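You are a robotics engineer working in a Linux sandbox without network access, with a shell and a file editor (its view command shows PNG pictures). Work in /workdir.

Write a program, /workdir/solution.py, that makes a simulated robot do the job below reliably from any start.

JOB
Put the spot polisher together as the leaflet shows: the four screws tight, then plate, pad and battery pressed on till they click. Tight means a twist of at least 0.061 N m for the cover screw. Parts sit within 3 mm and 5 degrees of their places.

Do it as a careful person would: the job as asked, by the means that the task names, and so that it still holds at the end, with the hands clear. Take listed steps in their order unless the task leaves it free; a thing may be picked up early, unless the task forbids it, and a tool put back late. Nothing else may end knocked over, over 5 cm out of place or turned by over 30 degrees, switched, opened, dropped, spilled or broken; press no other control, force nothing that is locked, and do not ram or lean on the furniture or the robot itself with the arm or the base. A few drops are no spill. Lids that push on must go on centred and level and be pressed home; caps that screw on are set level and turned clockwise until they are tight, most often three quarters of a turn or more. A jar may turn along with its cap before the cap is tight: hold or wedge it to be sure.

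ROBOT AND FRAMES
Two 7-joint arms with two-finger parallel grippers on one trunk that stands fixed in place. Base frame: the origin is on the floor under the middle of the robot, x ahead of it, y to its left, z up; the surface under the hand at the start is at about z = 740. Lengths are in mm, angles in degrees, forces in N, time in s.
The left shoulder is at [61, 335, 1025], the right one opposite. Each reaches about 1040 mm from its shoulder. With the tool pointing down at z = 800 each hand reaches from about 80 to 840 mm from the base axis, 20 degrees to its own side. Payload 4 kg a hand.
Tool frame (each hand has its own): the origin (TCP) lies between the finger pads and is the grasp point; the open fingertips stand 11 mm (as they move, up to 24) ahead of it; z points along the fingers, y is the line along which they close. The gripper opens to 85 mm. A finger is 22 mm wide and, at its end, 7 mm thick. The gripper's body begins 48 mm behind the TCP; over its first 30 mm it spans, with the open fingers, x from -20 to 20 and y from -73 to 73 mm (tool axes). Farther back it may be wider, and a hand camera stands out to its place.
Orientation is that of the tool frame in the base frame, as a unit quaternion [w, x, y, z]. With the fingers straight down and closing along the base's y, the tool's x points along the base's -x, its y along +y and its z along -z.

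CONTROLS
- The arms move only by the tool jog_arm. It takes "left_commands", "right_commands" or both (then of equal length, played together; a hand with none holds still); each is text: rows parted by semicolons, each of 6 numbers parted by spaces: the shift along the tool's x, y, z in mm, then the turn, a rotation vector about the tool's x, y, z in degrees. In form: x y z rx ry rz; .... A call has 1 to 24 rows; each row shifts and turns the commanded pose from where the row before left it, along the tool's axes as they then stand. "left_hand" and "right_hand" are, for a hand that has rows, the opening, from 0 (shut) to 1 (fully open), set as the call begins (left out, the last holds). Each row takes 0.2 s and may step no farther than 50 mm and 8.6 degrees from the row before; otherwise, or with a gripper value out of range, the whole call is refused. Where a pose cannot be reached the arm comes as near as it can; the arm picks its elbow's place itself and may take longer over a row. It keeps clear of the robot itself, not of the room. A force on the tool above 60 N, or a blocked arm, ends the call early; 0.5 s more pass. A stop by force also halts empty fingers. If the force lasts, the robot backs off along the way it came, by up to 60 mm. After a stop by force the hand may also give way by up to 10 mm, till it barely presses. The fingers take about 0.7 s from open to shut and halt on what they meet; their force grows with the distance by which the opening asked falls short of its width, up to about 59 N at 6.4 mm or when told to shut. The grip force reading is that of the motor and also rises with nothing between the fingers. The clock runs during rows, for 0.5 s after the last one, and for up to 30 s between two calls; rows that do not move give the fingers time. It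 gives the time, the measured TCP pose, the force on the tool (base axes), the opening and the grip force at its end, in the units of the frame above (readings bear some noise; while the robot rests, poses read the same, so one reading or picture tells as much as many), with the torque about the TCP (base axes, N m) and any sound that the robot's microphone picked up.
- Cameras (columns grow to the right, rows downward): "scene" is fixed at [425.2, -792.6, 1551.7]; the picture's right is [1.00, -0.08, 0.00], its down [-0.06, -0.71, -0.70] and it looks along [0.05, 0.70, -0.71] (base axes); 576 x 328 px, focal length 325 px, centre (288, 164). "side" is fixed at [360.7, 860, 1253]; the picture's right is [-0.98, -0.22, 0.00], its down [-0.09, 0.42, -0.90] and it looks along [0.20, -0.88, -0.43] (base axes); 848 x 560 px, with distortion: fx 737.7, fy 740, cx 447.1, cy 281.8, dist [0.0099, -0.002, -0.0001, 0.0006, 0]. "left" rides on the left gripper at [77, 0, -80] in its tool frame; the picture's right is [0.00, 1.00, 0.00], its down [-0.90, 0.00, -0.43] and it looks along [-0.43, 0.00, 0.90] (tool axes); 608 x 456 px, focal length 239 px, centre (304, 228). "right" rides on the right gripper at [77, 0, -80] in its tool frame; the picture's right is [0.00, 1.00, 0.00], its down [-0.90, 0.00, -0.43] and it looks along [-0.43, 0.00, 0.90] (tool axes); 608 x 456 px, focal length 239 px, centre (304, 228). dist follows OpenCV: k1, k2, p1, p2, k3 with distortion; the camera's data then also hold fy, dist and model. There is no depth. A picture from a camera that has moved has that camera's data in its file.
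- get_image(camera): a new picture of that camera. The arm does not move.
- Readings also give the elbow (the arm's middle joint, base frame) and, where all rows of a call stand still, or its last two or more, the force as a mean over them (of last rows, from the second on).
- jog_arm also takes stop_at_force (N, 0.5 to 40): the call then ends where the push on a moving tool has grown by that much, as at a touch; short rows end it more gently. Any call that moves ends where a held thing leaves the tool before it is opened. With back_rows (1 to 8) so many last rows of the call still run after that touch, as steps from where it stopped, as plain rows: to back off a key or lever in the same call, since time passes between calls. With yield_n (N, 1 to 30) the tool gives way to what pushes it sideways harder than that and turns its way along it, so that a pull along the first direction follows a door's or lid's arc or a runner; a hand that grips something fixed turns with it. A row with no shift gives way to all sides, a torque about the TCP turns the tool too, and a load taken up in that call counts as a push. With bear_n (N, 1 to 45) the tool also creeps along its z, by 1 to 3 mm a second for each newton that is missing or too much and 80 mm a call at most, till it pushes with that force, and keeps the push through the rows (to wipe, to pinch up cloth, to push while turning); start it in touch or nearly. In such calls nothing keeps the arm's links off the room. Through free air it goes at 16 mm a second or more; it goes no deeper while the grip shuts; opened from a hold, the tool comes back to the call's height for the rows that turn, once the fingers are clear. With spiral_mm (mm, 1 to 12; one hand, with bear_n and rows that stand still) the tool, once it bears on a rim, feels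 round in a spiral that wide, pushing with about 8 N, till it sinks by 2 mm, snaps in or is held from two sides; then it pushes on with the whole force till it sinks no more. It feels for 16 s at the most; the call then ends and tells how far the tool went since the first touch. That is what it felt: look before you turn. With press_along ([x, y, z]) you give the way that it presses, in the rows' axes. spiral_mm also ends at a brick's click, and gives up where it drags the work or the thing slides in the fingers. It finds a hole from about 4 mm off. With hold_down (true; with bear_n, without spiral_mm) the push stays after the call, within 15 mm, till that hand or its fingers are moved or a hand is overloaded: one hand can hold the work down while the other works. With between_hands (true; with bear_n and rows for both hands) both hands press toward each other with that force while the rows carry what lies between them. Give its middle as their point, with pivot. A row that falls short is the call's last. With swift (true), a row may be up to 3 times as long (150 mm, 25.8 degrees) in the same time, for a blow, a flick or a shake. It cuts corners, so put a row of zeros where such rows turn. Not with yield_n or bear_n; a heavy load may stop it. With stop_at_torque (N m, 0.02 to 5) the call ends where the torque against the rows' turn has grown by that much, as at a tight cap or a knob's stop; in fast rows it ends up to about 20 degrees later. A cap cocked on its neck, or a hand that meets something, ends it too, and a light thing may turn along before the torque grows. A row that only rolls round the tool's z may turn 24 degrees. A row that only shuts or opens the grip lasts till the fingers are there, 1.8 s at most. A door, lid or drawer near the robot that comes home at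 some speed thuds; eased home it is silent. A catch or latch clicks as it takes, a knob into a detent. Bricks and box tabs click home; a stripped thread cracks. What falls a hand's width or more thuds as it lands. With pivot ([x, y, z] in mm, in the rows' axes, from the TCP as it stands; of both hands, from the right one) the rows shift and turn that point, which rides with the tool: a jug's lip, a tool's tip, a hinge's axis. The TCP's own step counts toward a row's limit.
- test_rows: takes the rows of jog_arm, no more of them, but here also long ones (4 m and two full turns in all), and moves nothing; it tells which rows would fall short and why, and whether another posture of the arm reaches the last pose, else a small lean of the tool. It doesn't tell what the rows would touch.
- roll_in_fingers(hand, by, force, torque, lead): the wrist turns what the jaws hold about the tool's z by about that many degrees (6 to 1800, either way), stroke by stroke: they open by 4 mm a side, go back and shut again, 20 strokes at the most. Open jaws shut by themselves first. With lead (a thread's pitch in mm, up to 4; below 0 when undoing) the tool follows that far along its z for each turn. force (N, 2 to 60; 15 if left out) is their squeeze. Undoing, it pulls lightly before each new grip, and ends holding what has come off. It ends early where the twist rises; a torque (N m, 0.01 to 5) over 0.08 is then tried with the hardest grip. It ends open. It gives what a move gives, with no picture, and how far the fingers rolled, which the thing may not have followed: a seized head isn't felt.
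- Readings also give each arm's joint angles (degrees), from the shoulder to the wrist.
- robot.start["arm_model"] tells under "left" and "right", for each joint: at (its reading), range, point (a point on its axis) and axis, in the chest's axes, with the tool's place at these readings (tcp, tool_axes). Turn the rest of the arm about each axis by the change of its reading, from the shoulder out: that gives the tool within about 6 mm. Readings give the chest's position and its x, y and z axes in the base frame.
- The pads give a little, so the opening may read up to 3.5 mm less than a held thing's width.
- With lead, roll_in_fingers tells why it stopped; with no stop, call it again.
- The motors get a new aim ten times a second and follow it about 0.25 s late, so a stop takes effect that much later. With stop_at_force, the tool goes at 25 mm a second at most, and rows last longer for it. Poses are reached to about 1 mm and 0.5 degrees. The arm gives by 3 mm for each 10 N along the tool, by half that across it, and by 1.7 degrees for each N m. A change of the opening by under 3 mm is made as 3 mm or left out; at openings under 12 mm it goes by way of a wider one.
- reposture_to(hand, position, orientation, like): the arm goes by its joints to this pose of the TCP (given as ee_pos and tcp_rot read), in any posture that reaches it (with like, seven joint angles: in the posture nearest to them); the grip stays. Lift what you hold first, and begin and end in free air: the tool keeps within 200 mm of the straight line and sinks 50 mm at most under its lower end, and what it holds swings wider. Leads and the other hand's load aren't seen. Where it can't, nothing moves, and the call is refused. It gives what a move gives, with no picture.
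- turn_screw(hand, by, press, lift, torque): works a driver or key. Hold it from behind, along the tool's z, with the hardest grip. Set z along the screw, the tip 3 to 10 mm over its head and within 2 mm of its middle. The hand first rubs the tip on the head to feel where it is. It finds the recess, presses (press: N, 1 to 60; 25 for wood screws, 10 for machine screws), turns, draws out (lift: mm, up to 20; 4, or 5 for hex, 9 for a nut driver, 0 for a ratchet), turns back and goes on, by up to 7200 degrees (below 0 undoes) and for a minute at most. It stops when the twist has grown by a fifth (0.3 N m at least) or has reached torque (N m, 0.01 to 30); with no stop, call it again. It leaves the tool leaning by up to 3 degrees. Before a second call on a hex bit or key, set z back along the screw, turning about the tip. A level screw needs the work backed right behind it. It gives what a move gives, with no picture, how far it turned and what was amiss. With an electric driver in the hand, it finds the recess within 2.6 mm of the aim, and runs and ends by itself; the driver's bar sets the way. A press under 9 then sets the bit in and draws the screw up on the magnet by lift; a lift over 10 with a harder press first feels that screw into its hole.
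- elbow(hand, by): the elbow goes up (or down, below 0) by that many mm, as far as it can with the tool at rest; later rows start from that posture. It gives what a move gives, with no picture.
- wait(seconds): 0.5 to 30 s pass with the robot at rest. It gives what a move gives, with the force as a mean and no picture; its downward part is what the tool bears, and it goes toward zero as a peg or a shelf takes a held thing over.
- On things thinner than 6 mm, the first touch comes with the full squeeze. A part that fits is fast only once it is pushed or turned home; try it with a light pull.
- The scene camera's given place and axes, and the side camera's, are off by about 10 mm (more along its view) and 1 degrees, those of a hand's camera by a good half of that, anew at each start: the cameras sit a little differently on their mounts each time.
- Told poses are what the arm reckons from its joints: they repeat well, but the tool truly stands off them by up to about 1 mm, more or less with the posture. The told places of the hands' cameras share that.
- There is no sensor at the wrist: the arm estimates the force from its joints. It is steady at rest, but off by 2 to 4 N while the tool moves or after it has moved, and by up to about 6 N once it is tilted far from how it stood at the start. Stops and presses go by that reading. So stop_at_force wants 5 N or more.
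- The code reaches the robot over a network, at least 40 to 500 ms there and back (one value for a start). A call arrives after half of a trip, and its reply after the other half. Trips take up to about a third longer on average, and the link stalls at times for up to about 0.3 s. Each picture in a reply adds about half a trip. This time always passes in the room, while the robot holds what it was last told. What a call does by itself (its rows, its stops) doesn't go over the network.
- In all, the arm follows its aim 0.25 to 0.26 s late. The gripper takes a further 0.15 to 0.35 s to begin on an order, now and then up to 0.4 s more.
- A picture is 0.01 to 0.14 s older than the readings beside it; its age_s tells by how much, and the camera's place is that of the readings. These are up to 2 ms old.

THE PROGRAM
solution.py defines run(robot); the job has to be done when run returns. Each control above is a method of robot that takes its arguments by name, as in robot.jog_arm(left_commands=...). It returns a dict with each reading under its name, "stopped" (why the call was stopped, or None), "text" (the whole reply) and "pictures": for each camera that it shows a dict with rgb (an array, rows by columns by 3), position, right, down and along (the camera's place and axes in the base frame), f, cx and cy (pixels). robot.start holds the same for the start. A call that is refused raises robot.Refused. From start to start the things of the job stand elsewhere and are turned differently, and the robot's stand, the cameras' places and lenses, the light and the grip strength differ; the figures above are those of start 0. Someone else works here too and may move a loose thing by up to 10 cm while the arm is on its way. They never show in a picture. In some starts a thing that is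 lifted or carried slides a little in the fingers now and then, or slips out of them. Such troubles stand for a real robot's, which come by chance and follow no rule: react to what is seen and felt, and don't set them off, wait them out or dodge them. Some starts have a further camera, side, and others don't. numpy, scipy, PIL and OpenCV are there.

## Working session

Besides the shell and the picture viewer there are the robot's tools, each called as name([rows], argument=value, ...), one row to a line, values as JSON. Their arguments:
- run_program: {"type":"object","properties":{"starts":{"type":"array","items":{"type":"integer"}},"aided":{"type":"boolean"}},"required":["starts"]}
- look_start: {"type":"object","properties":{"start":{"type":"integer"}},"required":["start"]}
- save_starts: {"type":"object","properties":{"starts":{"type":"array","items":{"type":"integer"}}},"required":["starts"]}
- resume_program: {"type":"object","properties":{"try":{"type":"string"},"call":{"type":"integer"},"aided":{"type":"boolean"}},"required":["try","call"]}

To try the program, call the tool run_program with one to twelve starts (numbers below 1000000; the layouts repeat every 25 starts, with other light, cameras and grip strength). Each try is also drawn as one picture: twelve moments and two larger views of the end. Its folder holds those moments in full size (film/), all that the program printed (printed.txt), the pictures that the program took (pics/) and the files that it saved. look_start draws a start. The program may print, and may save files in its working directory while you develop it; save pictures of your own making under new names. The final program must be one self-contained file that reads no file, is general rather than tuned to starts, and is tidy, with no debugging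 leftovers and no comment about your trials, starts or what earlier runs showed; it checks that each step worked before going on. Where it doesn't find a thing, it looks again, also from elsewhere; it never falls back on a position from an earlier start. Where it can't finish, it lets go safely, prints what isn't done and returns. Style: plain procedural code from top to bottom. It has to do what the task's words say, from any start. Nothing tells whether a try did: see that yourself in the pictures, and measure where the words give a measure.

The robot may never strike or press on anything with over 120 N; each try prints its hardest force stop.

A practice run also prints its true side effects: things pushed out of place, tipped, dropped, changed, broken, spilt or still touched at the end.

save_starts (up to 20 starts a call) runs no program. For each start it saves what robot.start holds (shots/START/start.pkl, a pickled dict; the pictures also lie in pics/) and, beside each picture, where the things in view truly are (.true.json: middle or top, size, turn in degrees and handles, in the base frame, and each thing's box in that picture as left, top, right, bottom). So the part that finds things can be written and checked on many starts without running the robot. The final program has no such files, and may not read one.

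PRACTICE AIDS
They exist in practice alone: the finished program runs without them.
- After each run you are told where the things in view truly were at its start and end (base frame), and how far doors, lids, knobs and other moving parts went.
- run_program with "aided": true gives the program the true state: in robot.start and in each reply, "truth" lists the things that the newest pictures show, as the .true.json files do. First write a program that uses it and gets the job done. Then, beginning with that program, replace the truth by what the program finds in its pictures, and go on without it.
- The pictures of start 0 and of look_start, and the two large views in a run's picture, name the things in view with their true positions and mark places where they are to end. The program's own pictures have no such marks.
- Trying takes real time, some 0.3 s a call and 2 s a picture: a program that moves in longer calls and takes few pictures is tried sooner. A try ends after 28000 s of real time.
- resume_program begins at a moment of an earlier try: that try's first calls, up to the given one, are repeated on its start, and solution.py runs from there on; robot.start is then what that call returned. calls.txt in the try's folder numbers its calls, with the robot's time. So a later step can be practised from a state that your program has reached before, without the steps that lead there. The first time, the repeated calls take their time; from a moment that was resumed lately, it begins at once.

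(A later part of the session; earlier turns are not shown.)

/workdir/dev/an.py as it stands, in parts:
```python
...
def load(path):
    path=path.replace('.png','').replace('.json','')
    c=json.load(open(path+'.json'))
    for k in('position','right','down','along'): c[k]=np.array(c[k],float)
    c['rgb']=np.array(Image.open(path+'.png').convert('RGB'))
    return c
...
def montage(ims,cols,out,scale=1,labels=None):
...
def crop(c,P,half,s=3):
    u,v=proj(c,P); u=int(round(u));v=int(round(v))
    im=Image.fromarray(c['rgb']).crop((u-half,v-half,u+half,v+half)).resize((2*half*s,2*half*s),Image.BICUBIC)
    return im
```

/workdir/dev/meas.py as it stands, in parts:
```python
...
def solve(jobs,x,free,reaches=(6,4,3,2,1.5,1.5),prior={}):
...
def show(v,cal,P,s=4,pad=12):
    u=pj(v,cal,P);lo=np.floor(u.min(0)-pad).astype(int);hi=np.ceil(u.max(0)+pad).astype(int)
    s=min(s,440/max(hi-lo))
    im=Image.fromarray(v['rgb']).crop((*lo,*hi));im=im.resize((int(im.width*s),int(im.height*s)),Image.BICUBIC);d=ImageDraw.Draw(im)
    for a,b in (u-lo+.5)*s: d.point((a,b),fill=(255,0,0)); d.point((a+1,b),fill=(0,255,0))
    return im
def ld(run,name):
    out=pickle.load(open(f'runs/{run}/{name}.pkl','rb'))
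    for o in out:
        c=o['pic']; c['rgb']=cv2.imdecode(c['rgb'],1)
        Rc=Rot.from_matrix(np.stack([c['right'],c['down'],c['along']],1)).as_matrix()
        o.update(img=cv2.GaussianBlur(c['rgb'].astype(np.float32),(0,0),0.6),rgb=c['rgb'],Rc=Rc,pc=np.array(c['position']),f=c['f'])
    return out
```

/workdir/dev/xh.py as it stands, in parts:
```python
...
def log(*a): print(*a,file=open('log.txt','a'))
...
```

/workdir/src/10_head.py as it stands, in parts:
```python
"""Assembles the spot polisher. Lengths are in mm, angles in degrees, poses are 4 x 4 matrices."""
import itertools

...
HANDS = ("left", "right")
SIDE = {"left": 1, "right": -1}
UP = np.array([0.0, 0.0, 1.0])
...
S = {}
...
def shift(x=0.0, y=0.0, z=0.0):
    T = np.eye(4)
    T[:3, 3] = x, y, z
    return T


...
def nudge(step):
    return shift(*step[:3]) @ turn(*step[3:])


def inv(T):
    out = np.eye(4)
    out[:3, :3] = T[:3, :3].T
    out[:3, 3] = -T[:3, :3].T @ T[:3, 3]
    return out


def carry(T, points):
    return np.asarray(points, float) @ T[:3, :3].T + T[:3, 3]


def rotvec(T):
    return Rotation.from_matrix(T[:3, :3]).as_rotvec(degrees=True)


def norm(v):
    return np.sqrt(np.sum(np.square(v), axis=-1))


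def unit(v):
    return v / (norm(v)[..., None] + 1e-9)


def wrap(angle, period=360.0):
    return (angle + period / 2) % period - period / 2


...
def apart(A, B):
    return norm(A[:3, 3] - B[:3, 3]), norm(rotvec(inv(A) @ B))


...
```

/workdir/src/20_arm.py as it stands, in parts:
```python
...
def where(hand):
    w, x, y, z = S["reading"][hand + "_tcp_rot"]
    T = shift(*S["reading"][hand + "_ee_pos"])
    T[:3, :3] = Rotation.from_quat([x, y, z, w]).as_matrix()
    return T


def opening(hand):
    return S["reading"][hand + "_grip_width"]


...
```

View /workdir/start0/pics/000_side.png

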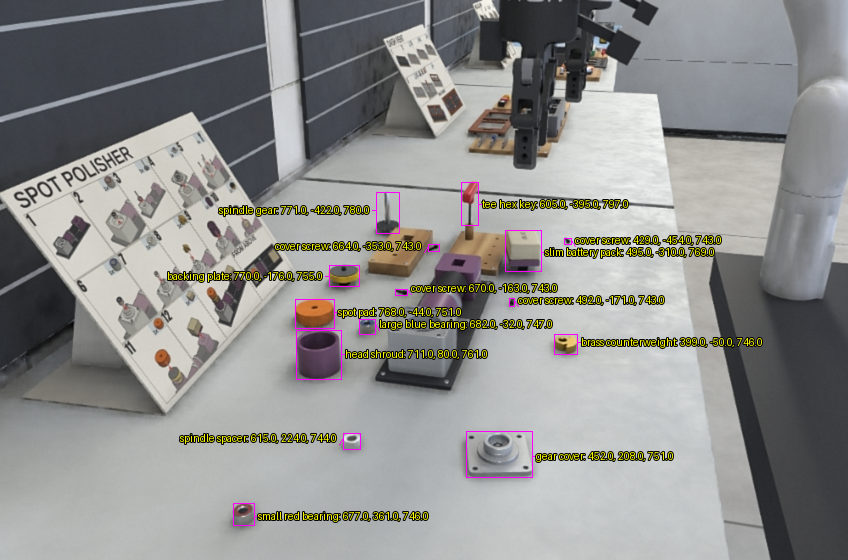

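```bash
cd /workdir && cat > tmp/m1.py <<'E'
import sys; sys.path.insert(0,'dev')
from meas import *
run=sys.argv[1]; name=sys.argv[2]; idx=[int(a) for a in sys.argv[3].split(',')]
o=ld(run,name); print(len(o),[x['hand'] for x in o])
montage([o[i]['rgb'] for i in idx],int(sys.argv[4]),'tmp/a.png',float(sys.argv[5]) if len(sys.argv)>5 else 1,idx)
E
python3 tmp/m1.py 008_start5 survey 2,3,4,5,6,7,8,9,0 3; cat dev/exp_survey.py
```

```text
10 ['left', 'right', 'left', 'left', 'left', 'left', 'right', 'right', 'right', 'right']

import pickle
def log(*a): print(*a,file=open('log.txt','a'))
def run(robot):
    S.update(robot=robot,reading=dict(robot.start),shoulder={h:np.array([61,335.*SIDE[h],1025]) for h in HANDS})
    S['aim']={h:where(h) for h in HANDS}
    out=[]
    def keep(h,p,truth):
        out.append(dict(hand=h,pic={k:(v if k!='rgb' else cv2.imencode('.png',v)[1]) for k,v in p.items()},tool=where(h),width=opening(h),truth=truth))
    for h in HANDS: keep(h,robot.start['pictures'][h],robot.start.get('truth'))
    def go(h,T):
        ok=move(h,[T]); log(h,T[:3,3].round(),ok,np.round(posture(h,where(h))),S['reading'][h+'_joint angles'],S['reading']['clock'] if 0 else '')
    go('right',tool_pose((400,-420,1000),-20))
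    for h in HANDS:
        s=SIDE[h]
        for x,y,yaw,lean in [(490,330,0,0),(670,330,0,22),(670,50,0,25),(490,60,-60,0)][::s]:
            go(h,tool_pose((x,s*y,970),s*yaw,lean))
            r=robot.get_image(camera=h); keep(h,r['pictures'][h],r.get('truth'))
        if h=='left': go(h,tool_pose((380,500,1000),20))
    pickle.dump(out,open('survey.pkl','wb'))
    T={t['name']:t for t in robot.start['truth']}
    key=np.array(T['tee hex key']['centre']); red=T['small red bearing']['centre']
    out.clear()
    def look(h,P,yaw,lean,dist):
        R=tool_pose((0,0,0),yaw,lean)[:3,:3]; p=np.array(P)-R@[-.43,0,.9]*dist-R@[77,0,-80]
        q=where(h)[:3,3]
        move(h,[S['aim'][h]+shift(0,0,max(0,900-q[2]))-np.eye(4),tool_pose((p[0],p[1],max(900,p[2])),yaw,lean)]); go(h,tool_pose(p,yaw,lean))
        r=robot.get_image(camera=h); keep(h,r['pictures'][h],r.get('truth'))
    if red[0] in (522,759):
        P=[t['centre'] for t in robot.start['truth'] if t['name']=='cover screw' and t['tilt']<10][0]
        for yaw,lean in((0,25),(20,10),(90,0),(150,-10)): look('right',P,yaw,lean,150)
    if red[0] in (717,565,771,663):
        for yaw,lean in((0,30),(40,25),(-40,25)): look('right',T['slim battery pack']['centre'],yaw,lean,200)
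    if red[0] in (458,683):
        for yaw,lean in((0,30),(40,25),(-40,25)): look('right',T['spindle gear']['centre'],yaw,lean,200)
    if red[0]==677:
        go('right',tool_pose((400,-450,1000),0))
        H=key+[-25,435,0]
        p=np.array([H[0],H[1],850]);go('left',tool_pose(p+[0,0,60],0))
        for d in [(0,0,0),(.4,0,0),(.4,0,0),(.4,0,0),(.4,0,0),(-.4,0,0),(-.4,0,0),(0,.4,0),(0,.4,0),(0,.4,0),(0,-.4,0),(0,-.4,0),(0,0,-10),(0,0,10),(0,0,-10),(0,0,10),(20,0,0),(-20,0,0),(0,20,0),(0,-20,0)]:
            p=p+d; go('left',tool_pose(p,0)); r=robot.get_image(camera='left'); keep('left',r['pictures']['left'],p.copy())
    pickle.dump(out,open('close.pkl','wb'))
```

View /workdir/tmp/a.png

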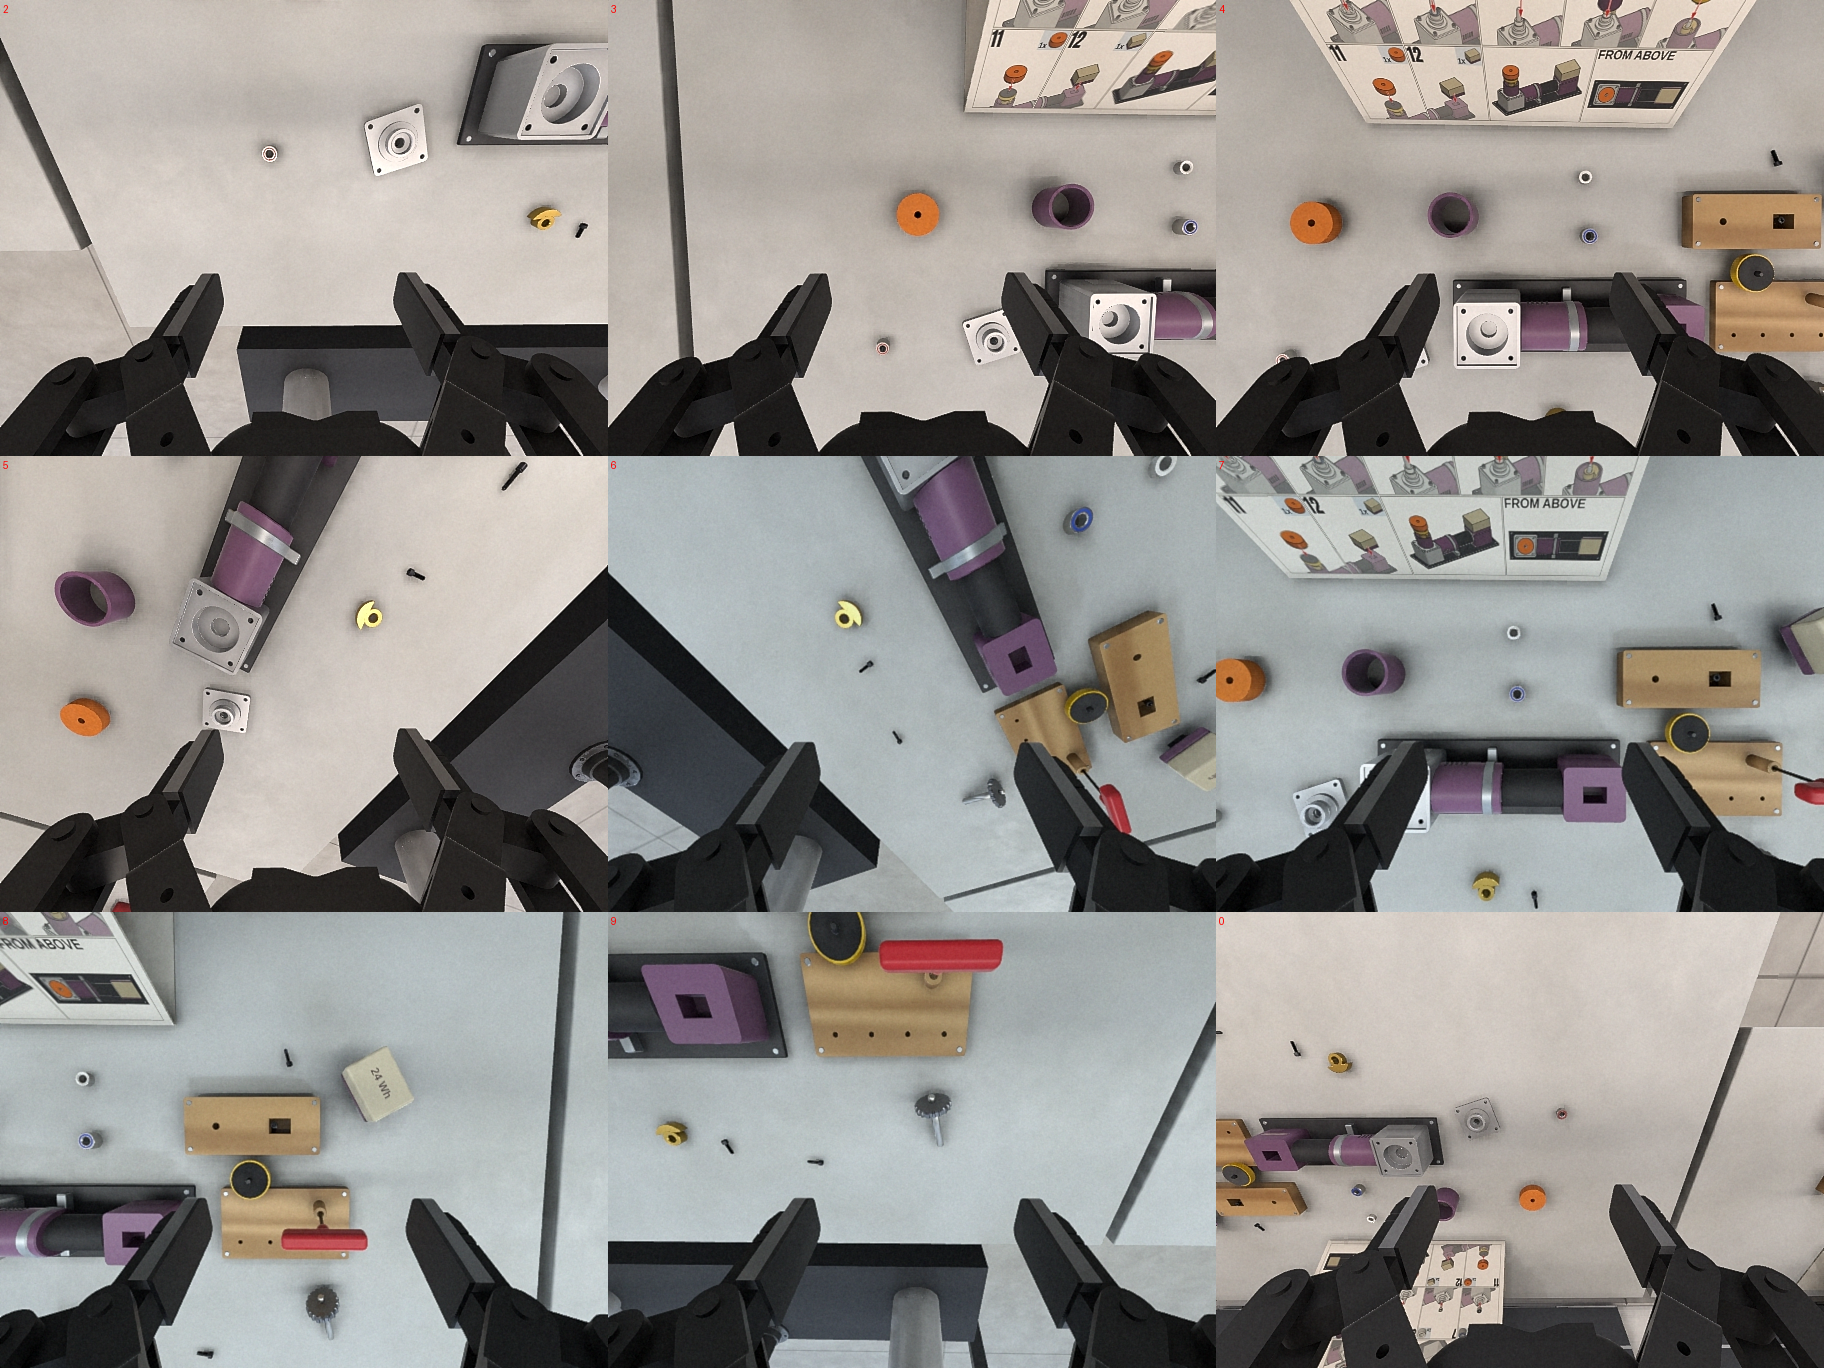

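```bash
cd /workdir && cat > src/15_shapes.py <<'E'


# ---------------------------------------------------------------- shapes

PAINTS = {  # log red/green, log blue/green and log brightness against the table, and the spread of the last
    "steel": (0.0, 0.0, -0.25, 0.45), "black": (0.0, 0.0, -1.9, 0.6), "paper": (0.02, -0.04, 0.0, 0.25),
    "red": (0.9, 0.0, -0.7, 0.5), "blue": (-0.35, 0.6, -0.7, 0.5), "yellow": (0.2, -1.3, -0.4, 0.5),
    "brass": (0.15, -0.7, -0.2, 0.5), "orange": (0.7, -1.0, -0.3, 0.4), "purple": (0.45, 0.45, -0.8, 0.5),
    "beige": (0.03, -0.17, -0.1, 0.35), "wood": (0.27, -0.45, -0.25, 0.35)}


def box(paint, low, high, hx, hy, x=0.0, y=0.0, corner=0.5, rough=False, step=2.0):
    """An upright prism. A rough one only stands in for a shape whose edges lie elsewhere."""
    return dict(paint=list(PAINTS).index(paint), low=low, high=high, half=np.array([hx, hy]), middle=np.array([x, y]),
                corner=corner, rough=rough, step=step, hole=False)


def disc(paint, low, high, radius, x=0.0, y=0.0, **options):
    return box(paint, low, high, radius, radius, x, y, radius, **options)


def hole(prism):
    """Cuts the prism out, and all above it; one that begins at height 0 goes right through."""
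    return dict(prism, hole=True)


def prism_gap(prism, x, y, z):
    (hx, hy), corner = prism["half"].tolist(), prism["corner"]
    u = np.abs(x - float(prism["middle"][0])) - (hx - corner)
    v = np.abs(y - float(prism["middle"][1])) - (hy - corner)
    side = np.sqrt(np.maximum(u, 0) ** 2 + np.maximum(v, 0) ** 2) + np.minimum(np.maximum(u, v), 0) - corner
    if prism["hole"] and prism["low"] == 0:
        return side
    lid = prism["low"] - z if prism["hole"] else np.maximum(prism["low"] - z, z - prism["high"])
    return np.sqrt(np.maximum(side, 0) ** 2 + np.maximum(lid, 0) ** 2) + np.minimum(np.maximum(side, lid), 0)


def solid_gap(prisms, points):
    """Signed distance of the points from the solid."""
    x, y, z = np.ascontiguousarray(points.T, dtype=np.float32)
    gaps = np.full(len(points), 1e3, np.float32)
    for prism in prisms:
        own = prism_gap(prism, x, y, z)
        gaps = np.maximum(gaps, -own) if prism["hole"] else np.minimum(gaps, own)
    return gaps


def owner(prisms, points):
    """The last prism on whose surface each point lies, or -1 off the solid's surface."""
    touched = np.array([np.abs(prism_gap(prism, *points.T)) < 0.1 for prism in prisms])
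    last = len(prisms) - 1 - np.argmax(touched[::-1], axis=0)
    return np.where(np.abs(solid_gap(prisms, points)) < 0.1, last, -1)


def extreme(prism, normals):
    """The points of a prism's outline that lie farthest along the normals."""
    return prism["middle"] + np.sign(normals) * (prism["half"] - prism["corner"]) + prism["corner"] * normals


def outline(prism):
    """Evenly spaced points round a prism, and their tangents."""
    angles = np.radians(np.arange(2.5, 363, 5))
    loop = extreme(prism, np.c_[np.cos(angles), np.sin(angles)])
    length = np.r_[0, np.cumsum(norm(np.diff(loop, axis=0)))]
    marks = np.linspace(0, length[-1], max(16, int(length[-1] / prism["step"])), endpoint=False)
    here, ahead, behind = (np.stack([np.interp((marks + lead) % length[-1], length, c) for c in loop.T], axis=1)
                           for lead in (0, 0.3, -0.3))
    return here, unit(ahead - behind)


def lift(points, z):
    return np.c_[points, np.full(len(points), z)]


def levels(low, high, step):
    return np.linspace(low, high, int((high - low) / step) + 2)


def build(prisms, **facts):
    """A shape: its prisms, points on its skin and on its creases, and what else is known of it."""
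    skin, creases = [], []
    for prism in prisms:
        loop, tangents = outline(prism)
        grid = np.stack(np.meshgrid(*(levels(m - h, m + h, prism["step"])
                                      for m, h in zip(prism["middle"], prism["half"]))), axis=-1).reshape(-1, 2)
        grid = grid[prism_gap(prism, *grid.T, prism["low"]) < 0.01]
        skin += [lift(loop, z) for z in levels(prism["low"], prism["high"], prism["step"])]
        for z in prism["low"], prism["high"]:
            skin.append(lift(grid, z))
            if not prism["rough"]:
                creases.append(np.c_[lift(loop, z), lift(tangents, 0)])
    skin, creases = np.vstack(skin), np.vstack(creases)
    owners = owner(prisms, skin)
    skin, owners = skin[owners >= 0], owners[owners >= 0]
    paints = np.array([prism["paint"] for prism in prisms] + [-1])
    across = 0.5 * np.cross(creases[:, 3:], UP)
    outer, here, inner = (paints[owner(prisms, creases[:, :3] + k * across)] for k in (1, 0, -1))
    low, high = skin.min(axis=0), skin.max(axis=0)
    return dict(facts, prisms=prisms, skin=skin, owners=owners, paints=paints[owners], middle=(low + high) / 2,
                size=high - low, creases=creases[(here >= 0) & ((outer != inner) | (outer < 0))],
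                bounds=box("steel", low[2], high[2], *(high - low)[:2] / 2, *(high + low)[:2] / 2))


def gap(thing, points, near=12.0):
    """Signed distance of the points from a thing; beyond near it is only a lower bound."""
    local = carry(inv(thing["pose"]), points)
    gaps = solid_gap([thing["shape"]["bounds"]], local)
    close = gaps < near
    if close.any():
        gaps[close] = solid_gap(thing["shape"]["prisms"], local[close])
    return gaps


def hidden(points, eye, things):
    """Which points the things hide from the eye."""
    rays = eye - points
    shares = np.geomspace(1.0, max(norm(rays).min() - 45, 20), 36)
    probes = (points[:, None] + unit(rays)[:, None] * shares[:, None]).reshape(-1, 3)
    blocked = np.zeros(len(probes), bool)
    for thing in things:
        blocked |= gap(thing, probes, 0.0) < -0.25
    return blocked.reshape(len(points), -1).any(axis=1)


def edges(shape, eye):
    """Points and tangents of a shape's creases and of the sides that the eye sees edge-on."""
    found = [shape["creases"]]
    for prism in shape["prisms"]:
        if prism["hole"] or prism["rough"] or prism_gap(prism, eye[0], eye[1], prism["low"]) < 3:
            continue
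        for sign in 1, -1:
            place = prism["middle"]
            for _ in range(3):
                place = extreme(prism, sign * unit(np.array([eye[1] - place[1], place[0] - eye[0]])))
            found.append([[*place, z, 0, 0, 1] for z in levels(prism["low"], prism["high"], prism["step"])])
    found = np.vstack(found)
    return found[np.abs(solid_gap(shape["prisms"], found[:, :3])) < 0.1]


def tip_reach(width):
    """How far the fingertips stand ahead of the TCP at an opening."""
    return float(np.sqrt(57.15 ** 2 - (width / 2 - 5.87) ** 2) - 32.84)


@functools.lru_cache(None)
def gripper(width):
    h, tip = width / 2, tip_reach(width)
    prisms = [box("black", -95, -48, 20, 62 + width / 8, rough=True, step=8), disc("black", -128, -78, 39, rough=True, step=9),
              box("black", -120, -79, 13, 16, -40, rough=True, step=8), box("black", -125, -78, 20, 17, 82, rough=True, step=8),
              box("black", -175, -126, 66, 46, 19, rough=True, step=12), disc("black", -370, -175, 50, rough=True, step=18)]
    for side in 1, -1:
        prisms += [box("black", -50, tip - 37.5, 15, 17, 0, side * (h + 15), rough=True, step=6),
                   box("black", tip - 37.5, tip - 7, 8, 3, 0, side * (h + 10), rough=True, step=3.5),
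                   box("black", tip - 37.5, tip, 11, 3.5, 0, side * (h + 3.5), step=3.5)]
    return build(prisms)


def bearing(colour, radius, height, band, bore):
    return [disc("steel", 0, height, radius), disc(colour, 0, height, band[1]), disc("steel", 0, height, band[0]),
            hole(disc("steel", 0, height, bore))]


def corners(x, y):
    return [(x, y), (-x, y), (-x, -y), (x, -y)]


SCREW_PLACES = corners(27, 27)
SHAPES = {
    "body": build([box("black", 0, 5, 50, 162, y=-107), box("purple", 5, 60, 28, 44, y=-81, rough=True),
                   box("black", 5, 54, 24, 31, y=-155, rough=True), box("purple", 5, 56, 31, 35, y=-220, corner=6),
                   hole(box("black", 39, 56, 9.3, 13.3, y=-220)), box("steel", 5, 66, 37.8, 37.8, corner=6),
                   hole(box("steel", 63, 66, 34.1, 34.1, corner=3)), hole(disc("steel", 54, 63, 24)),
                   hole(disc("steel", 42, 54, 10)), *(hole(disc("black", 50, 63, 2.7, *at)) for at in SCREW_PLACES)]),
    "key stand": build([box("wood", 0, 11, 48, 85), disc("wood", 11, 40, 8, 25, -45), disc("black", 40, 95, 2.3, 25, -45),
                        box("red", 95, 111, 8, 40, 25, -45, corner=4),
                        *(hole(disc("black", 2, 11, 2.8, -25, y)) for y in (-60, -20, 20, 60))]),
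    "block": build([box("wood", 0, 22, 36, 85), hole(disc("black", 3, 22, 4.4, y=45)),
                    hole(box("black", 3, 22, 9.6, 13.6, y=-35))]),
    "leaflet": build([box("paper", 0, 300, 1.5, 210, step=3)]),
    "pad": build([disc("orange", 3, 22, 28), disc("steel", 0, 3, 28), hole(disc("black", 0, 22, 4.5))]),
    "shroud": build([disc("purple", 0, 42, 28), hole(disc("purple", 0, 42, 24))]),
    "battery": build([box("black", 0, 17, 9, 13), box("purple", 17, 27, 26, 34, corner=5), box("beige", 27, 59, 26, 34, corner=5)]),
    "plate": build([disc("black", 0, 14, 10), disc("yellow", 14, 21, 25), disc("black", 21, 23, 23), disc("black", 23, 31, 4.2)]),
    "counterweight": build([disc("brass", 0, 12, 20), hole(box("brass", 0, 12, 16, 24, -8)), disc("brass", 0, 12, 11),
                            hole(disc("brass", 0, 12, 5.3))]),
    "cover": build([box("steel", 0, 6, 33.5, 33.5, corner=3), disc("steel", 6, 9, 22.7), disc("steel", 9, 22, 15.6),
                    hole(disc("steel", 15, 22, 11.2)), hole(disc("steel", 0, 15, 5.8)),
                    *(hole(disc("steel", 0, 6, 2.9, *at)) for at in SCREW_PLACES)]),
    "blue bearing": build(bearing("blue", 11, 14, (6.8, 9.5), 5.3)),
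    "red bearing": build(bearing("red", 9.5, 12, (5.5, 8.4), 4.3)),
    "spindle": build([disc("steel", 0, 9, 4), disc("steel", 9, 16, 21), disc("steel", 16, 79, 5)]),
    "spacer": build([disc("steel", 0, 9, 9), hole(disc("steel", 0, 9, 5.3))]),
    "screw": build([disc("black", 0, 18, 2.5, step=1.2), disc("black", 18, 23, 4.25, step=1.2)]),
}
E
sed -i 's/^import itertools/import functools\nimport itertools/' src/10_head.py
cat > src/30_sight.py <<'E'


# ---------------------------------------------------------------- pictures

def paint_table():
    """For each paint and each colour of a balanced picture: how well they agree, from 0 to 1."""
    r, g, b = np.log((np.indices((64, 64, 64)).reshape(3, -1) + 0.5) / 40 + 0.04)
    table = []
    for red, blue, bright, spread in PAINTS.values():
        tint = np.array([red, blue])
        seen = np.c_[r - g, b - g]
        share = np.clip(seen @ tint / (tint @ tint + 1e-6), 0.65, 1.4)
        slack = 0.035 + 0.2 * norm(tint) + 0.015 / np.exp(g)
        table.append(np.exp(-0.5 * ((norm(seen - share[:, None] * tint) / slack) ** 2 + (((r + g + b) / 3 - bright) / spread) ** 4)))
    return np.array(table, np.float32)


AGREEMENT = paint_table()


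def told_pose(picture):
    T = shift(*picture["position"])
    T[:3, :3] = Rotation.from_matrix(np.array([picture[k] for k in ("right", "down", "along")]).T).as_matrix()
    return T


def develop(hand, picture, width):
    """A view: the picture, its balanced colours, and the distance to its edges for each of eight directions."""
    image = cv2.GaussianBlur(np.asarray(picture["rgb"], np.float32), (0, 0), 0.7)
    pixels = image[:340:4, ::4].reshape(-1, 3)
    table = np.median(pixels[pixels[:, 1] > np.percentile(pixels[:, 1], 35)], axis=0)
    image *= 160 / table
    code = np.clip(image / 4, 0, 63).astype(np.int32) @ np.array([4096, 64, 1], np.int32)
    dx, dy = cv2.Sobel(image, -1, 1, 0), cv2.Sobel(image, -1, 0, 1)
    grain = float(np.median(np.hypot(dx, dy).max(axis=2)))
    limit = 14 + 1.5 * grain
    lines = cv2.Canny(dx.astype(np.int16), dy.astype(np.int16), limit, 1.8 * limit, L2gradient=True) > 0
    doubled = cv2.GaussianBlur(np.dstack([(dx * dx - dy * dy).sum(axis=2), 2 * (dx * dy).sum(axis=2)]), (0, 0), 0.7)
    normal = np.degrees(np.arctan2(doubled[..., 1], doubled[..., 0])) / 2
    gaps = np.array([cv2.distanceTransform(np.uint8(~(lines & (np.abs(wrap(normal - 22.5 * k, 180)) < 24))), cv2.DIST_L2, 5)
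                     for k in range(8)])
    told = told_pose(picture)
    tool = told @ inv(S["mount"][hand])
    return dict(hand=hand, told=told, tool=tool, f=picture["f"], centre=np.array([picture["cx"], picture["cy"]]) - 0.5,
                image=image, code=code, lines=lines, gaps=np.uint8(np.minimum(gaps * 8, 255)), limit=limit / 8,
                gripper=dict(shape=gripper(round(width)), pose=tool))


def camera(view):
    return view["told"] @ S["lens"][view["hand"]]["pose"]


def pixels(view, local):
    return view["centre"] + view["f"] * local[..., :2] / np.maximum(local[..., 2:], 5.0)


def project(view, points):
    return pixels(view, carry(inv(camera(view)), points))


def in_frame(view, uv, margin=3):
    return ((uv > margin) & (uv < np.array(view["code"].shape[::-1]) - 1 - margin)).all(axis=-1)


def silhouette(view, things, grow):
    """The pixels that the things take up."""
    mask = np.zeros(view["code"].shape, np.uint8)
    for thing in things:
        local = carry(inv(camera(view)) @ thing["pose"], thing["shape"]["skin"])
        for k, prism in enumerate(thing["shape"]["prisms"]):
            own = local[(thing["shape"]["owners"] == k) & (local[:, 2] > 15)]
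            if len(own) > 2:
                cv2.fillConvexPoly(mask, cv2.convexHull(np.int32(np.round(pixels(view, own)))), 1)
    return cv2.dilate(mask, np.ones((2 * grow + 1, 2 * grow + 1), np.uint8)) > 0


# ---------------------------------------------------------------- fitting shapes to edges

def seen_edges(view, thing, others):
    """The edge points and tangents of a thing, in its own frame, that the view can show."""
    eye = camera(view)[:3, 3]
    found = edges(thing["shape"], carry(inv(thing["pose"]), eye))
    found = found[in_frame(view, project(view, carry(thing["pose"], found[:, :3])))]
    found = found[::len(found) // 500 + 1]
    if len(found):
        found = found[~hidden(carry(thing["pose"], found[:, :3]), eye, [thing, view["gripper"], *others])]
    return found


def trace(view, thing, found, reach):
    """For each edge point: how far off the picture's edge lies, how clear it is, and how a shift moves the point."""
    eye = camera(view)
    local = carry(inv(eye) @ thing["pose"], found[:, :3])
    uv = pixels(view, local)
    along = unit(pixels(view, carry(inv(eye) @ thing["pose"], found[:, :3] + 0.1 * found[:, 3:])) - uv)
    across = np.c_[-along[:, 1], along[:, 0]]
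    steps = np.arange(-reach - 1.0, reach + 1.01, 0.25)
    spots = np.float32(uv[:, None] + steps[:, None] * across[:, None])
    profile = sum(cv2.remap(view["image"], spots + np.float32(k * along[:, None]), None, cv2.INTER_LINEAR,
                            borderMode=cv2.BORDER_REPLICATE) for k in (-0.8, 0, 0.8)) / 3
    slope, steps = norm(profile[:, 4:] - profile[:, :-4]) / np.sqrt(3), steps[2:-2]
    peaks = np.pad((slope[:, 1:-1] >= slope[:, :-2]) & (slope[:, 1:-1] >= slope[:, 2:]), ((0, 0), (1, 1)))
    clear = peaks * slope / (slope + 2 * view["limit"])
    best = np.argmax(clear * np.exp(-0.5 * (steps / reach) ** 2), axis=1)
    weights = slope ** 4 * np.exp(-0.5 * ((steps - steps[best][:, None]) / 0.6) ** 2)
    offsets = weights @ steps / (weights.sum(axis=1) + 1e-9)
    pull = np.c_[across, -(across * local[:, :2]).sum(axis=1) / local[:, 2]] * view["f"] / local[:, 2:]
    return offsets, clear[np.arange(len(best)), best], pull @ eye[:3, :3].T


def adjust(sights, loose, others=(), reaches=(5, 3, 3, 2, 1.5, 1.5)):
    """Moves the loose frames, each within its spread, till the things lie on the edges in their views.

    sights holds (view, thing) pairs; loose holds (frame, spread) pairs, a frame being a thing or a lens.
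    """
    slots = {id(frame): slice(6 * k, 6 * k + 6) for k, (frame, _) in enumerate(loose)}
    spreads = np.concatenate([spread for _, spread in loose]) + 1e-4
    moved = np.zeros(len(spreads))
    for stage, reach in enumerate(reaches):
        if stage % 3 == 0:
            traced = [(view, thing, seen_edges(view, thing, [t for t in others if t is not thing])) for view, thing in sights]
        rows, offsets, weights = [], [], []
        for view, thing, found in traced:
            if len(found) < 6:
                continue
            off, clear, pull = trace(view, thing, found, reach)
            points, row = carry(thing["pose"], found[:, :3]), np.zeros((len(found), len(spreads)))
            for frame, T, sign in (thing, thing["pose"], 1), (S["lens"][view["hand"]], camera(view), -1):
                if id(frame) in slots:
                    lever = np.radians(np.cross(points - T[:3, 3], pull))
                    row[:, slots[id(frame)]] = sign * np.c_[pull @ T[:3, :3], lever @ T[:3, :3]]
            rows.append(row)
            offsets.append(off)
            weights.append(clear ** 2 * min(1.0, 100 / len(found)))
        if not rows:
            return
        rows, offsets, weights = np.vstack(rows), np.concatenate(offsets), np.concatenate(weights)
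        step = np.zeros(len(spreads))
        for _ in range(4):
            trust = weights / (1 + ((offsets - rows @ step) / (0.35 * reach)) ** 2) * min(1.0, 2 / reach) ** 2
            step = np.linalg.solve((rows.T * trust) @ rows + np.diag(spreads ** -2),
                                   (rows.T * trust) @ offsets - moved / spreads ** 2)
        moved += step
        for frame, _ in loose:
            frame["pose"] = frame["pose"] @ nudge(step[slots[id(frame)]])
E
cat > dev/off.py <<'E'
import sys,glob,pickle,time,os
sys.path.insert(0,'/workdir/dev')
from PIL import Image, ImageDraw
for _p in sorted(glob.glob('/workdir/src/*.py')): exec(compile(open(_p).read(),_p,'exec'))
from an import montage
np.set_printoptions(precision=2,suppress=True,linewidth=170)
NAMES={'small red bearing':'red bearing','spindle gear':'spindle','gear cover':'cover','cover screw':'screw','large blue bearing':'blue bearing','spindle spacer':'spacer','brass counterweight':'counterweight','head shroud':'shroud','backing plate':'plate','spot pad':'pad','slim battery pack':'battery'}
def reset():
    S.clear(); M=shift(77,0,-80); M[:3,:3]=np.array([[0,1,0],[-0.9026,0,-0.4305],[-0.4305,0,0.9026]]).T
    S.update(mount={h:M for h in HANDS},lens={h:dict(pose=np.eye(4)) for h in HANDS},things={},table=740.,rng=np.random.default_rng(0),shoulder={h:np.array([61,335.*SIDE[h],1025]) for h in HANDS})
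def mk(o):
    p=dict(o['pic'])
    if p['rgb'].ndim<3: p['rgb']=cv2.imdecode(p['rgb'],1)
    v=develop(o['hand'],p,o['width']); v['rgb']=p['rgb']; v['truth']=o.get('truth'); v['read']=o['tool']; return v
def lviews(run,name):
    return [mk(o) for o in pickle.load(open(f'/workdir/runs/{run}/{name}.pkl','rb'))]
def truth(start):
    out={}
    for f in glob.glob(f'/workdir/shots/{start%25}/pics/*.true.json'):
        import json
        j=json.load(open(f))
        for t in (j if isinstance(j,list) else j.get('things',j)): out[(t['name'],tuple(t['centre']))]=t
    return list(out.values())
def overlay(v,things,s=3,crop=None,pad=10,others=(),size=450):
    U=[project(v,carry(t['pose'],seen_edges(v,t,[o for o in others if o is not t])[:,:3])) for t in things]
    u=np.vstack(U)
    if len(u)==0: return Image.new('RGB',(10,10))
    if crop is None: lo=np.floor(u.min(0)-pad).astype(int);hi=np.ceil(u.max(0)+pad).astype(int)
    else: lo,hi=np.array(crop[:2]),np.array(crop[2:])
    s=min(s,size/max(hi-lo))
    im=Image.fromarray(v['rgb']).crop((*lo,*hi));im=im.resize((int(im.width*s),int(im.height*s)),Image.BICUBIC);d=ImageDraw.Draw(im)
    for a,b in (u-lo+.5)*s: d.point((a,b),fill=(255,0,0)); d.point((a+1,b),fill=(0,255,0)); d.point((a,b+1),fill=(0,255,255))
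    return im
E
cat > tmp/t1.py <<'E'
exec(open('/workdir/dev/off.py').read())
reset(); t=time.time()
V=lviews('008_start0','survey'); print(time.time()-t)
print(V[0]['truth'][:2]); print(inv(V[3]['read'])@V[3]['told'], V[3]['told'])
for v in V: print(v['limit'], apart(v['tool'],v['read']))
T={t['name']:t for v in V for t in v['truth']}
H=np.array(T['tee hex key']['centre'])+[-25,435,0]; H[2]=740
body=dict(shape=SHAPES['body'],pose=shift(*H)); ks=dict(shape=SHAPES['key stand'],pose=shift(*H+[0,-390,0])); bl=dict(shape=SHAPES['block'],pose=shift(*H+[130,-350,0]))
th=[body,ks,bl]; t=time.time()
adjust([(v,x) for v in V for x in th],[(S['lens'][h],[5,5,15,1,1,1]) for h in HANDS],th,(12,12,8,8,5,3,2,2,1.5))
print(time.time()-t,[(S['lens'][h]['pose'][:3,3],rotvec(S['lens'][h]['pose'])) for h in HANDS])
montage([overlay(V[i],th+[V[i]['gripper']],1.5,(0,0,608,456),others=th,size=1000) for i in (4,5,7,9)],2,'tmp/a.png')
E
time python3 tmp/t1.py
```

```text
1.0663447380065918
[{'name': 'small red bearing', 'centre': [677.0, 361.0, 746.0], 'size': [19.0, 18.0, 12.0], 'yaw': 56.0, 'tilt': 0, 'foot_top_z': [740.0, 752.0]}, {'name': 'spindle gear', 'centre': [771.0, -422.0, 780.0], 'size': [43.0, 43.0, 79.0], 'yaw': 119.0, 'tilt': 0, 'foot_top_z': [740.0, 819.0]}]
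[[  0.    -0.9   -0.43  76.62]
 [  1.     0.     0.     0.58]
 [ -0.    -0.43   0.9  -80.69]
 [  0.     0.     0.     1.  ]] [[  -0.     -1.     -0.06  712.  ]
 [  -1.      0.     -0.    329.3 ]
 [   0.      0.06   -1.   1073.3 ]
 [   0.      0.      0.      1.  ]]
3.215950071811676 (np.float64(0.8278857402300115), np.float64(0.06326757008771466))
2.946343183517456 (np.float64(1.793052581014808), np.float64(0.06639668111737236))
3.2518357038497925 (np.float64(0.5613911826517012), np.float64(0.11178898236447818))
3.2771482467651367 (np.float64(0.7544639502695106), np.float64(0.25409712250094485))
3.5425539016723633 (np.float64(2.1227908677418488), np.float64(0.250921465206507))
3.1847894191741943 (np.float64(1.0667164645142666), np.float64(0.1054500823698232))
3.124178469181061 (np.float64(1.756992553814207), np.float64(0.08017468496946978))
3.2560360431671143 (np.float64(1.7741083173613557), np.float64(0.1168066955558163))
3.214565873146057 (np.float64(2.295559341407513), np.float64(0.2489033114463605))
2.9806943237781525 (np.float64(1.9930061529659642), np.float64(0.028174727623777283))
0.6017324924468994 [(array([-0.86,  2.16, -9.51]), array([ 0.08, -0.07,  0.32])), (array([-0.46, -3.55,  0.02]), array([-0.79, -0.27, -0.3 ]))]
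real	0m4.449s
user	0m4.421s
sys	0m0.307s
```

View /workdir/tmp/a.png

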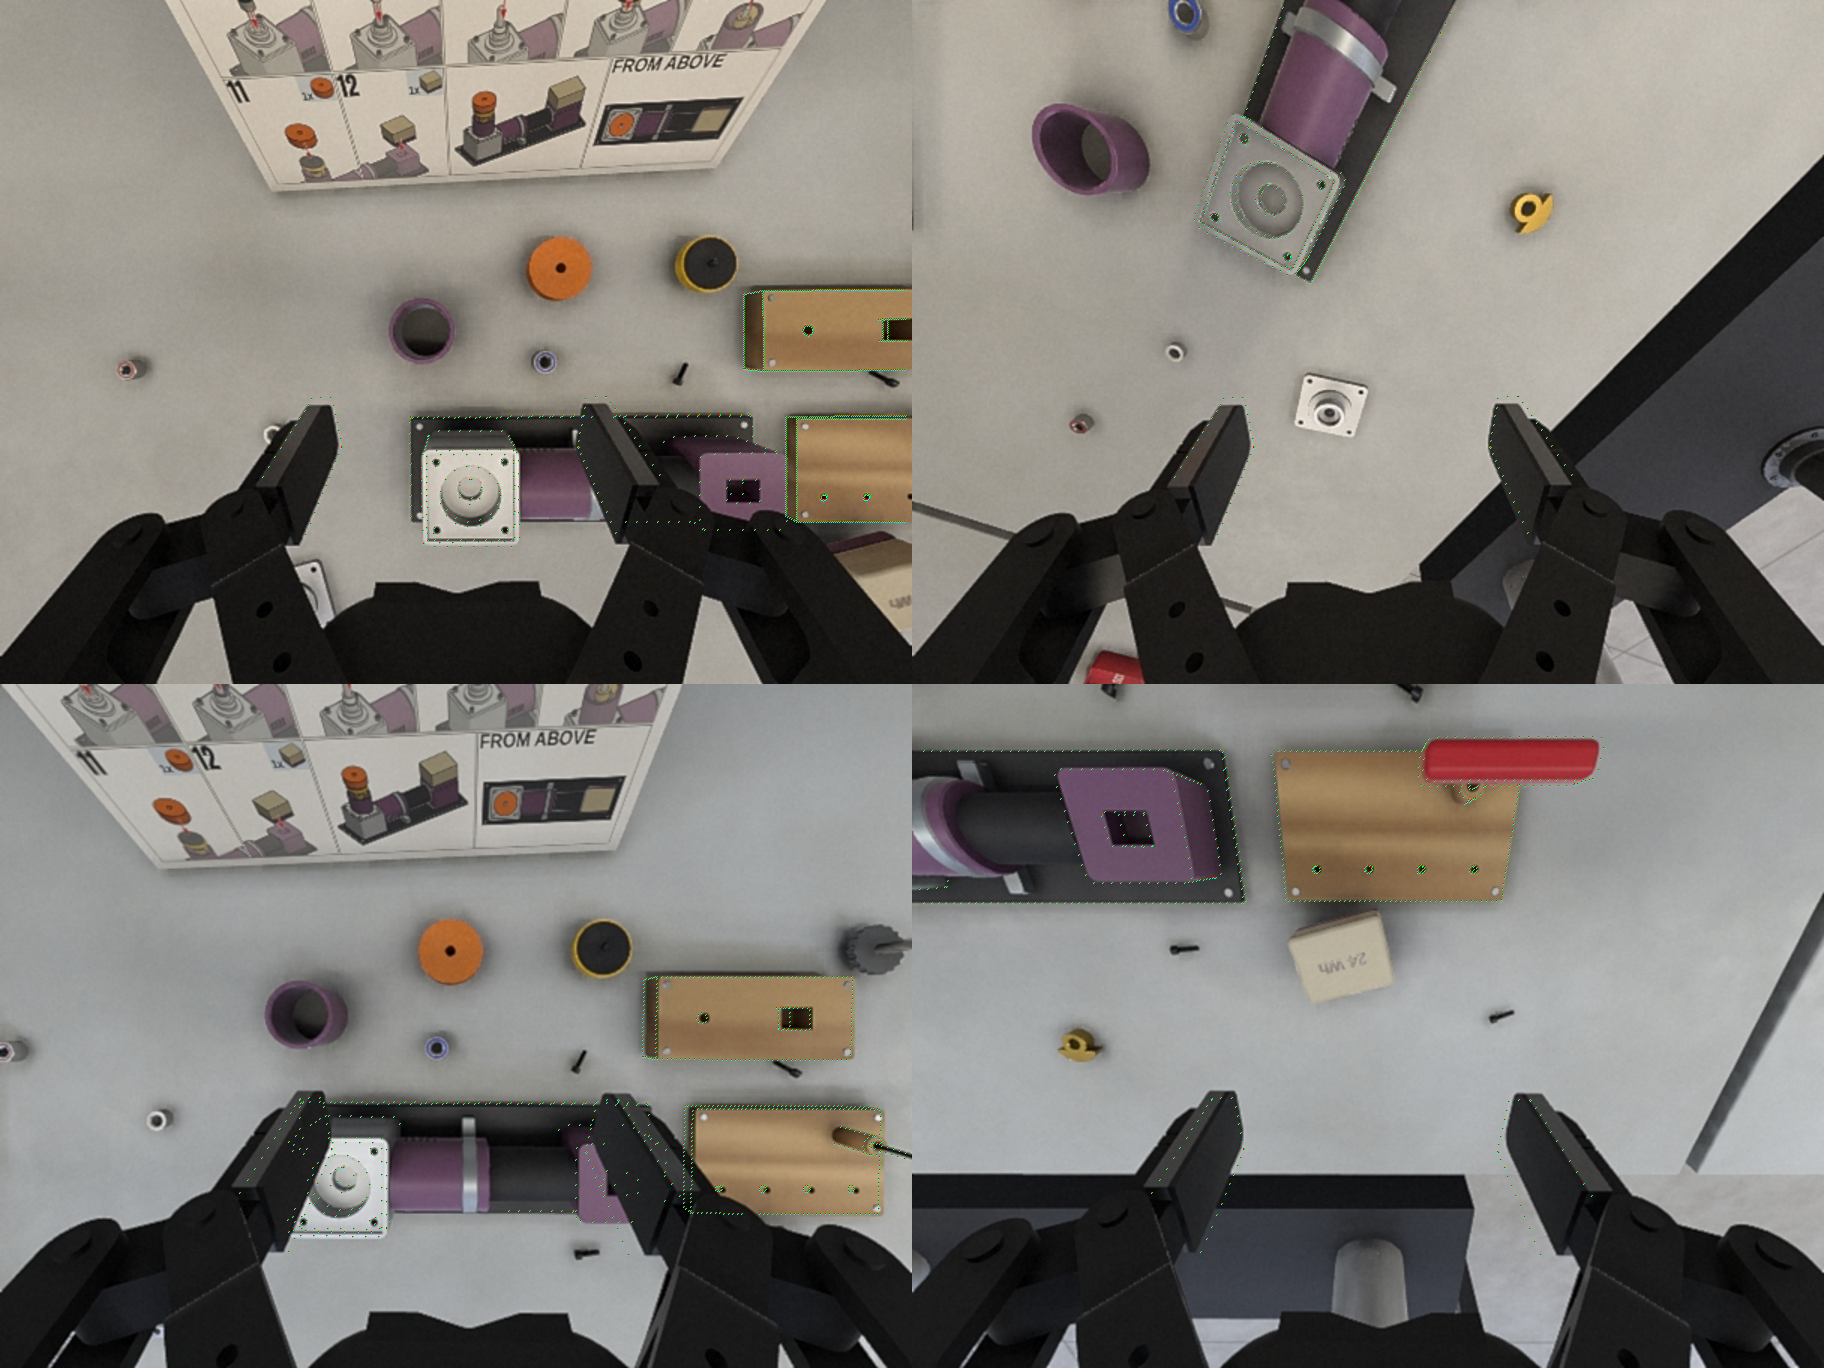

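```bash
cd /workdir && cat > tmp/t2.py <<'E'
exec(open('/workdir/dev/off.py').read())
reset()
for run in ('008_start0','008_start5'):
  for o in pickle.load(open(f'runs/{run}/survey.pkl','rb')):
    T=told_pose(o['pic'])@inv(S['mount']['left']); D=inv(o['tool'])@T
    print(o['hand'],o['tool'][:3,3].round(1),'tool',D[:3,3],'world',T[:3,3]-o['tool'][:3,3],rotvec(D),o['width'])
print({k:v for k,v in o['pic'].items() if k!='rgb'})
E
python3 tmp/t2.py; cat runs/008_start0/log.txt | cut -c1-150 | head -12
```

```text
left [ 443.9  120.5 1065.3] tool [ 0.04 -0.79  0.24] world [-0.04 -0.79 -0.24] [0.06 0.03 0.01] 85.1
right [ 419.4 -187.5 1071.1] tool [ 1.68 -0.61  0.18] world [-1.67 -0.62 -0.18] [ 0.04 -0.02  0.05] 85.1
left [490.2 329.8 969.7] tool [-0.18  0.53  0.03] world [-0.18 -0.53 -0.03] [ 0.11 -0.01 -0.01] 85.1
left [670.4 330.  970.1] tool [-0.03  0.67 -0.35] world [-0.16 -0.67  0.32] [-0.02  0.25 -0.05] 85.1
left [670.7  50.7 970.4] tool [-0.77  1.97 -0.17] world [-0.77 -1.97 -0.18] [-0.24 -0.01  0.07] 85.1
left [489.7  60.3 971. ] tool [0.98 0.22 0.35] world [ 0.31 -0.96 -0.34] [-0.06 -0.07 -0.04] 85.1
right [491.1 -61.  972. ] tool [-1.09 -1.35  0.29] world [-1.71 -0.26 -0.3 ] [-0.02 -0.07  0.04] 85.1
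right [670.5 -51.5 971.8] tool [-1.58  0.75 -0.32] world [-1.57 -0.74 -0.39] [ 0.05  0.04 -0.1 ] 85.1
right [ 669.8 -331.6  971.8] tool [-1.71  1.52 -0.24] world [-1.67 -1.51 -0.42] [-0.24 -0.01  0.08] 85.1
right [ 490.2 -330.8  971. ] tool [-1.96  0.27  0.23] world [-1.96 -0.27 -0.23] [ 0.02 -0.01  0.01] 85.1
left [ 454.3  298.6 1077. ] tool [0.66 0.39 0.06] world [-0.66  0.38 -0.07] [ 0.02  0.01 -0.05] 85.3
right [ 438.  -139.1 1110.7] tool [-0.7   1.53  0.2 ] world [ 0.7   1.53 -0.2 ] [ 0.05 -0.   -0.07] 85.3
left [489.9 330.4 968.9] tool [-0.99 -0.45 -0.08] world [-0.99  0.45  0.08] [-0.04  0.09 -0.02] 85.3
left [669.7 329.6 969. ] tool [-0.02 -1.06 -0.26] world [-0.12  1.06  0.24] [ 0.03  0.27 -0.05] 85.3
left [670.7  50.5 967.9] tool [-1.32 -0.08 -1.07] world [-1.65  0.07  0.41] [-0.28  0.11  0.03] 85.3
left [490.2  60.7 969.1] tool [-1.01  0.98  0.06] world [-1.35  0.39 -0.06] [-0.09  0.1  -0.17] 85.3
right [490.1 -60.7 970.5] tool [1.66 0.09 0.12] world [ 0.91  1.4  -0.12] [-0.08  0.   -0.03] 85.3
right [669.8 -49.6 970.6] tool [ 0.75 -1.48  0.72] world [ 0.98  1.48 -0.33] [-0.    0.02 -0.09] 85.3
right [ 670.2 -328.7  970.3] tool [ 0.46 -1.38  0.58] world [ 0.64  1.38 -0.37] [-0.06  0.03 -0.09] 85.3
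right [ 490.6 -328.8  970.1] tool [ 0.65 -1.12  0.34] world [ 0.65  1.12 -0.34] [-0.07 -0.05 -0.08] 85.3
{'position': array([ 568. , -327.8, 1050. ]), 'right': array([ 0., -1., -0.]), 'down': array([-0.9 , -0.  ,  0.43]), 'along': array([-0.43,  0.  , -0.9 ]), 'f': 239.1, 'cx': 304.0, 'cy': 228.0, 'age_s': 0.03}
right [ 400. -420. 1000.] True [451.   0.  66.   6.] [-22.5, 9.3, -8.4, 105.2, 1.3, 65.7, -6.6] 
left [490. 330. 970.] True [499.   0.  64.  -0.] [5.2, 20.6, 7.7, 95.7, -3.3, 64.0, 3.6] 
left [670. 330. 970.] True [548.   0.  44.  -1.] [4.1, 30.0, 6.7, 84.8, -5.5, 43.9, 4.4] 
left [670.  50. 970.] True [602.  17.  50. -39.] [38.9, 38.3, 16.2, 72.0, 2.5, 48.6, -29.4] 
left [490.  60. 970.] True [569.   0.  70.  27.] [28.4, 30.4, -5.7, 79.9, 3.0, 69.7, 25.6] 
left [ 380.  500. 1000.] True [458.   0.  66.   8.] [-9.6, 10.3, 22.3, 104.6, -4.5, 65.9, 13.4] 
right [490. -60. 970.] True [570.   0.  70. -27.] [13.4, 34.0, -31.8, 78.9, 18.2, 72.1, 13.3] 
right [670. -50. 970.] True [600.  17.  50.  39.] [24.6, 38.4, -10.1, 71.5, 24.9, 50.9, -44.1] 
right [ 670. -330.  970.] True [545.   0.  43.   0.] [-12.3, 31.2, -19.1, 84.7, 15.4, 44.1, -11.5] 
right [ 490. -330.  970.] True [499.   0.  64.   1.] [-14.9, 22.1, -20.7, 95.1, 8.7, 64.3, -8.4] 
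right [ 400. -450. 1000.] True [456.   0.  65. -18.] [-33.6, 10.6, -16.5, 104.0, 3.3, 65.6, 15.8] 
left [580.  40. 910.] True [628.   0.  71. -29.] [32.1, 45.0, 6.8, 64.1, -5.1, 71.2, -25.4] 
```

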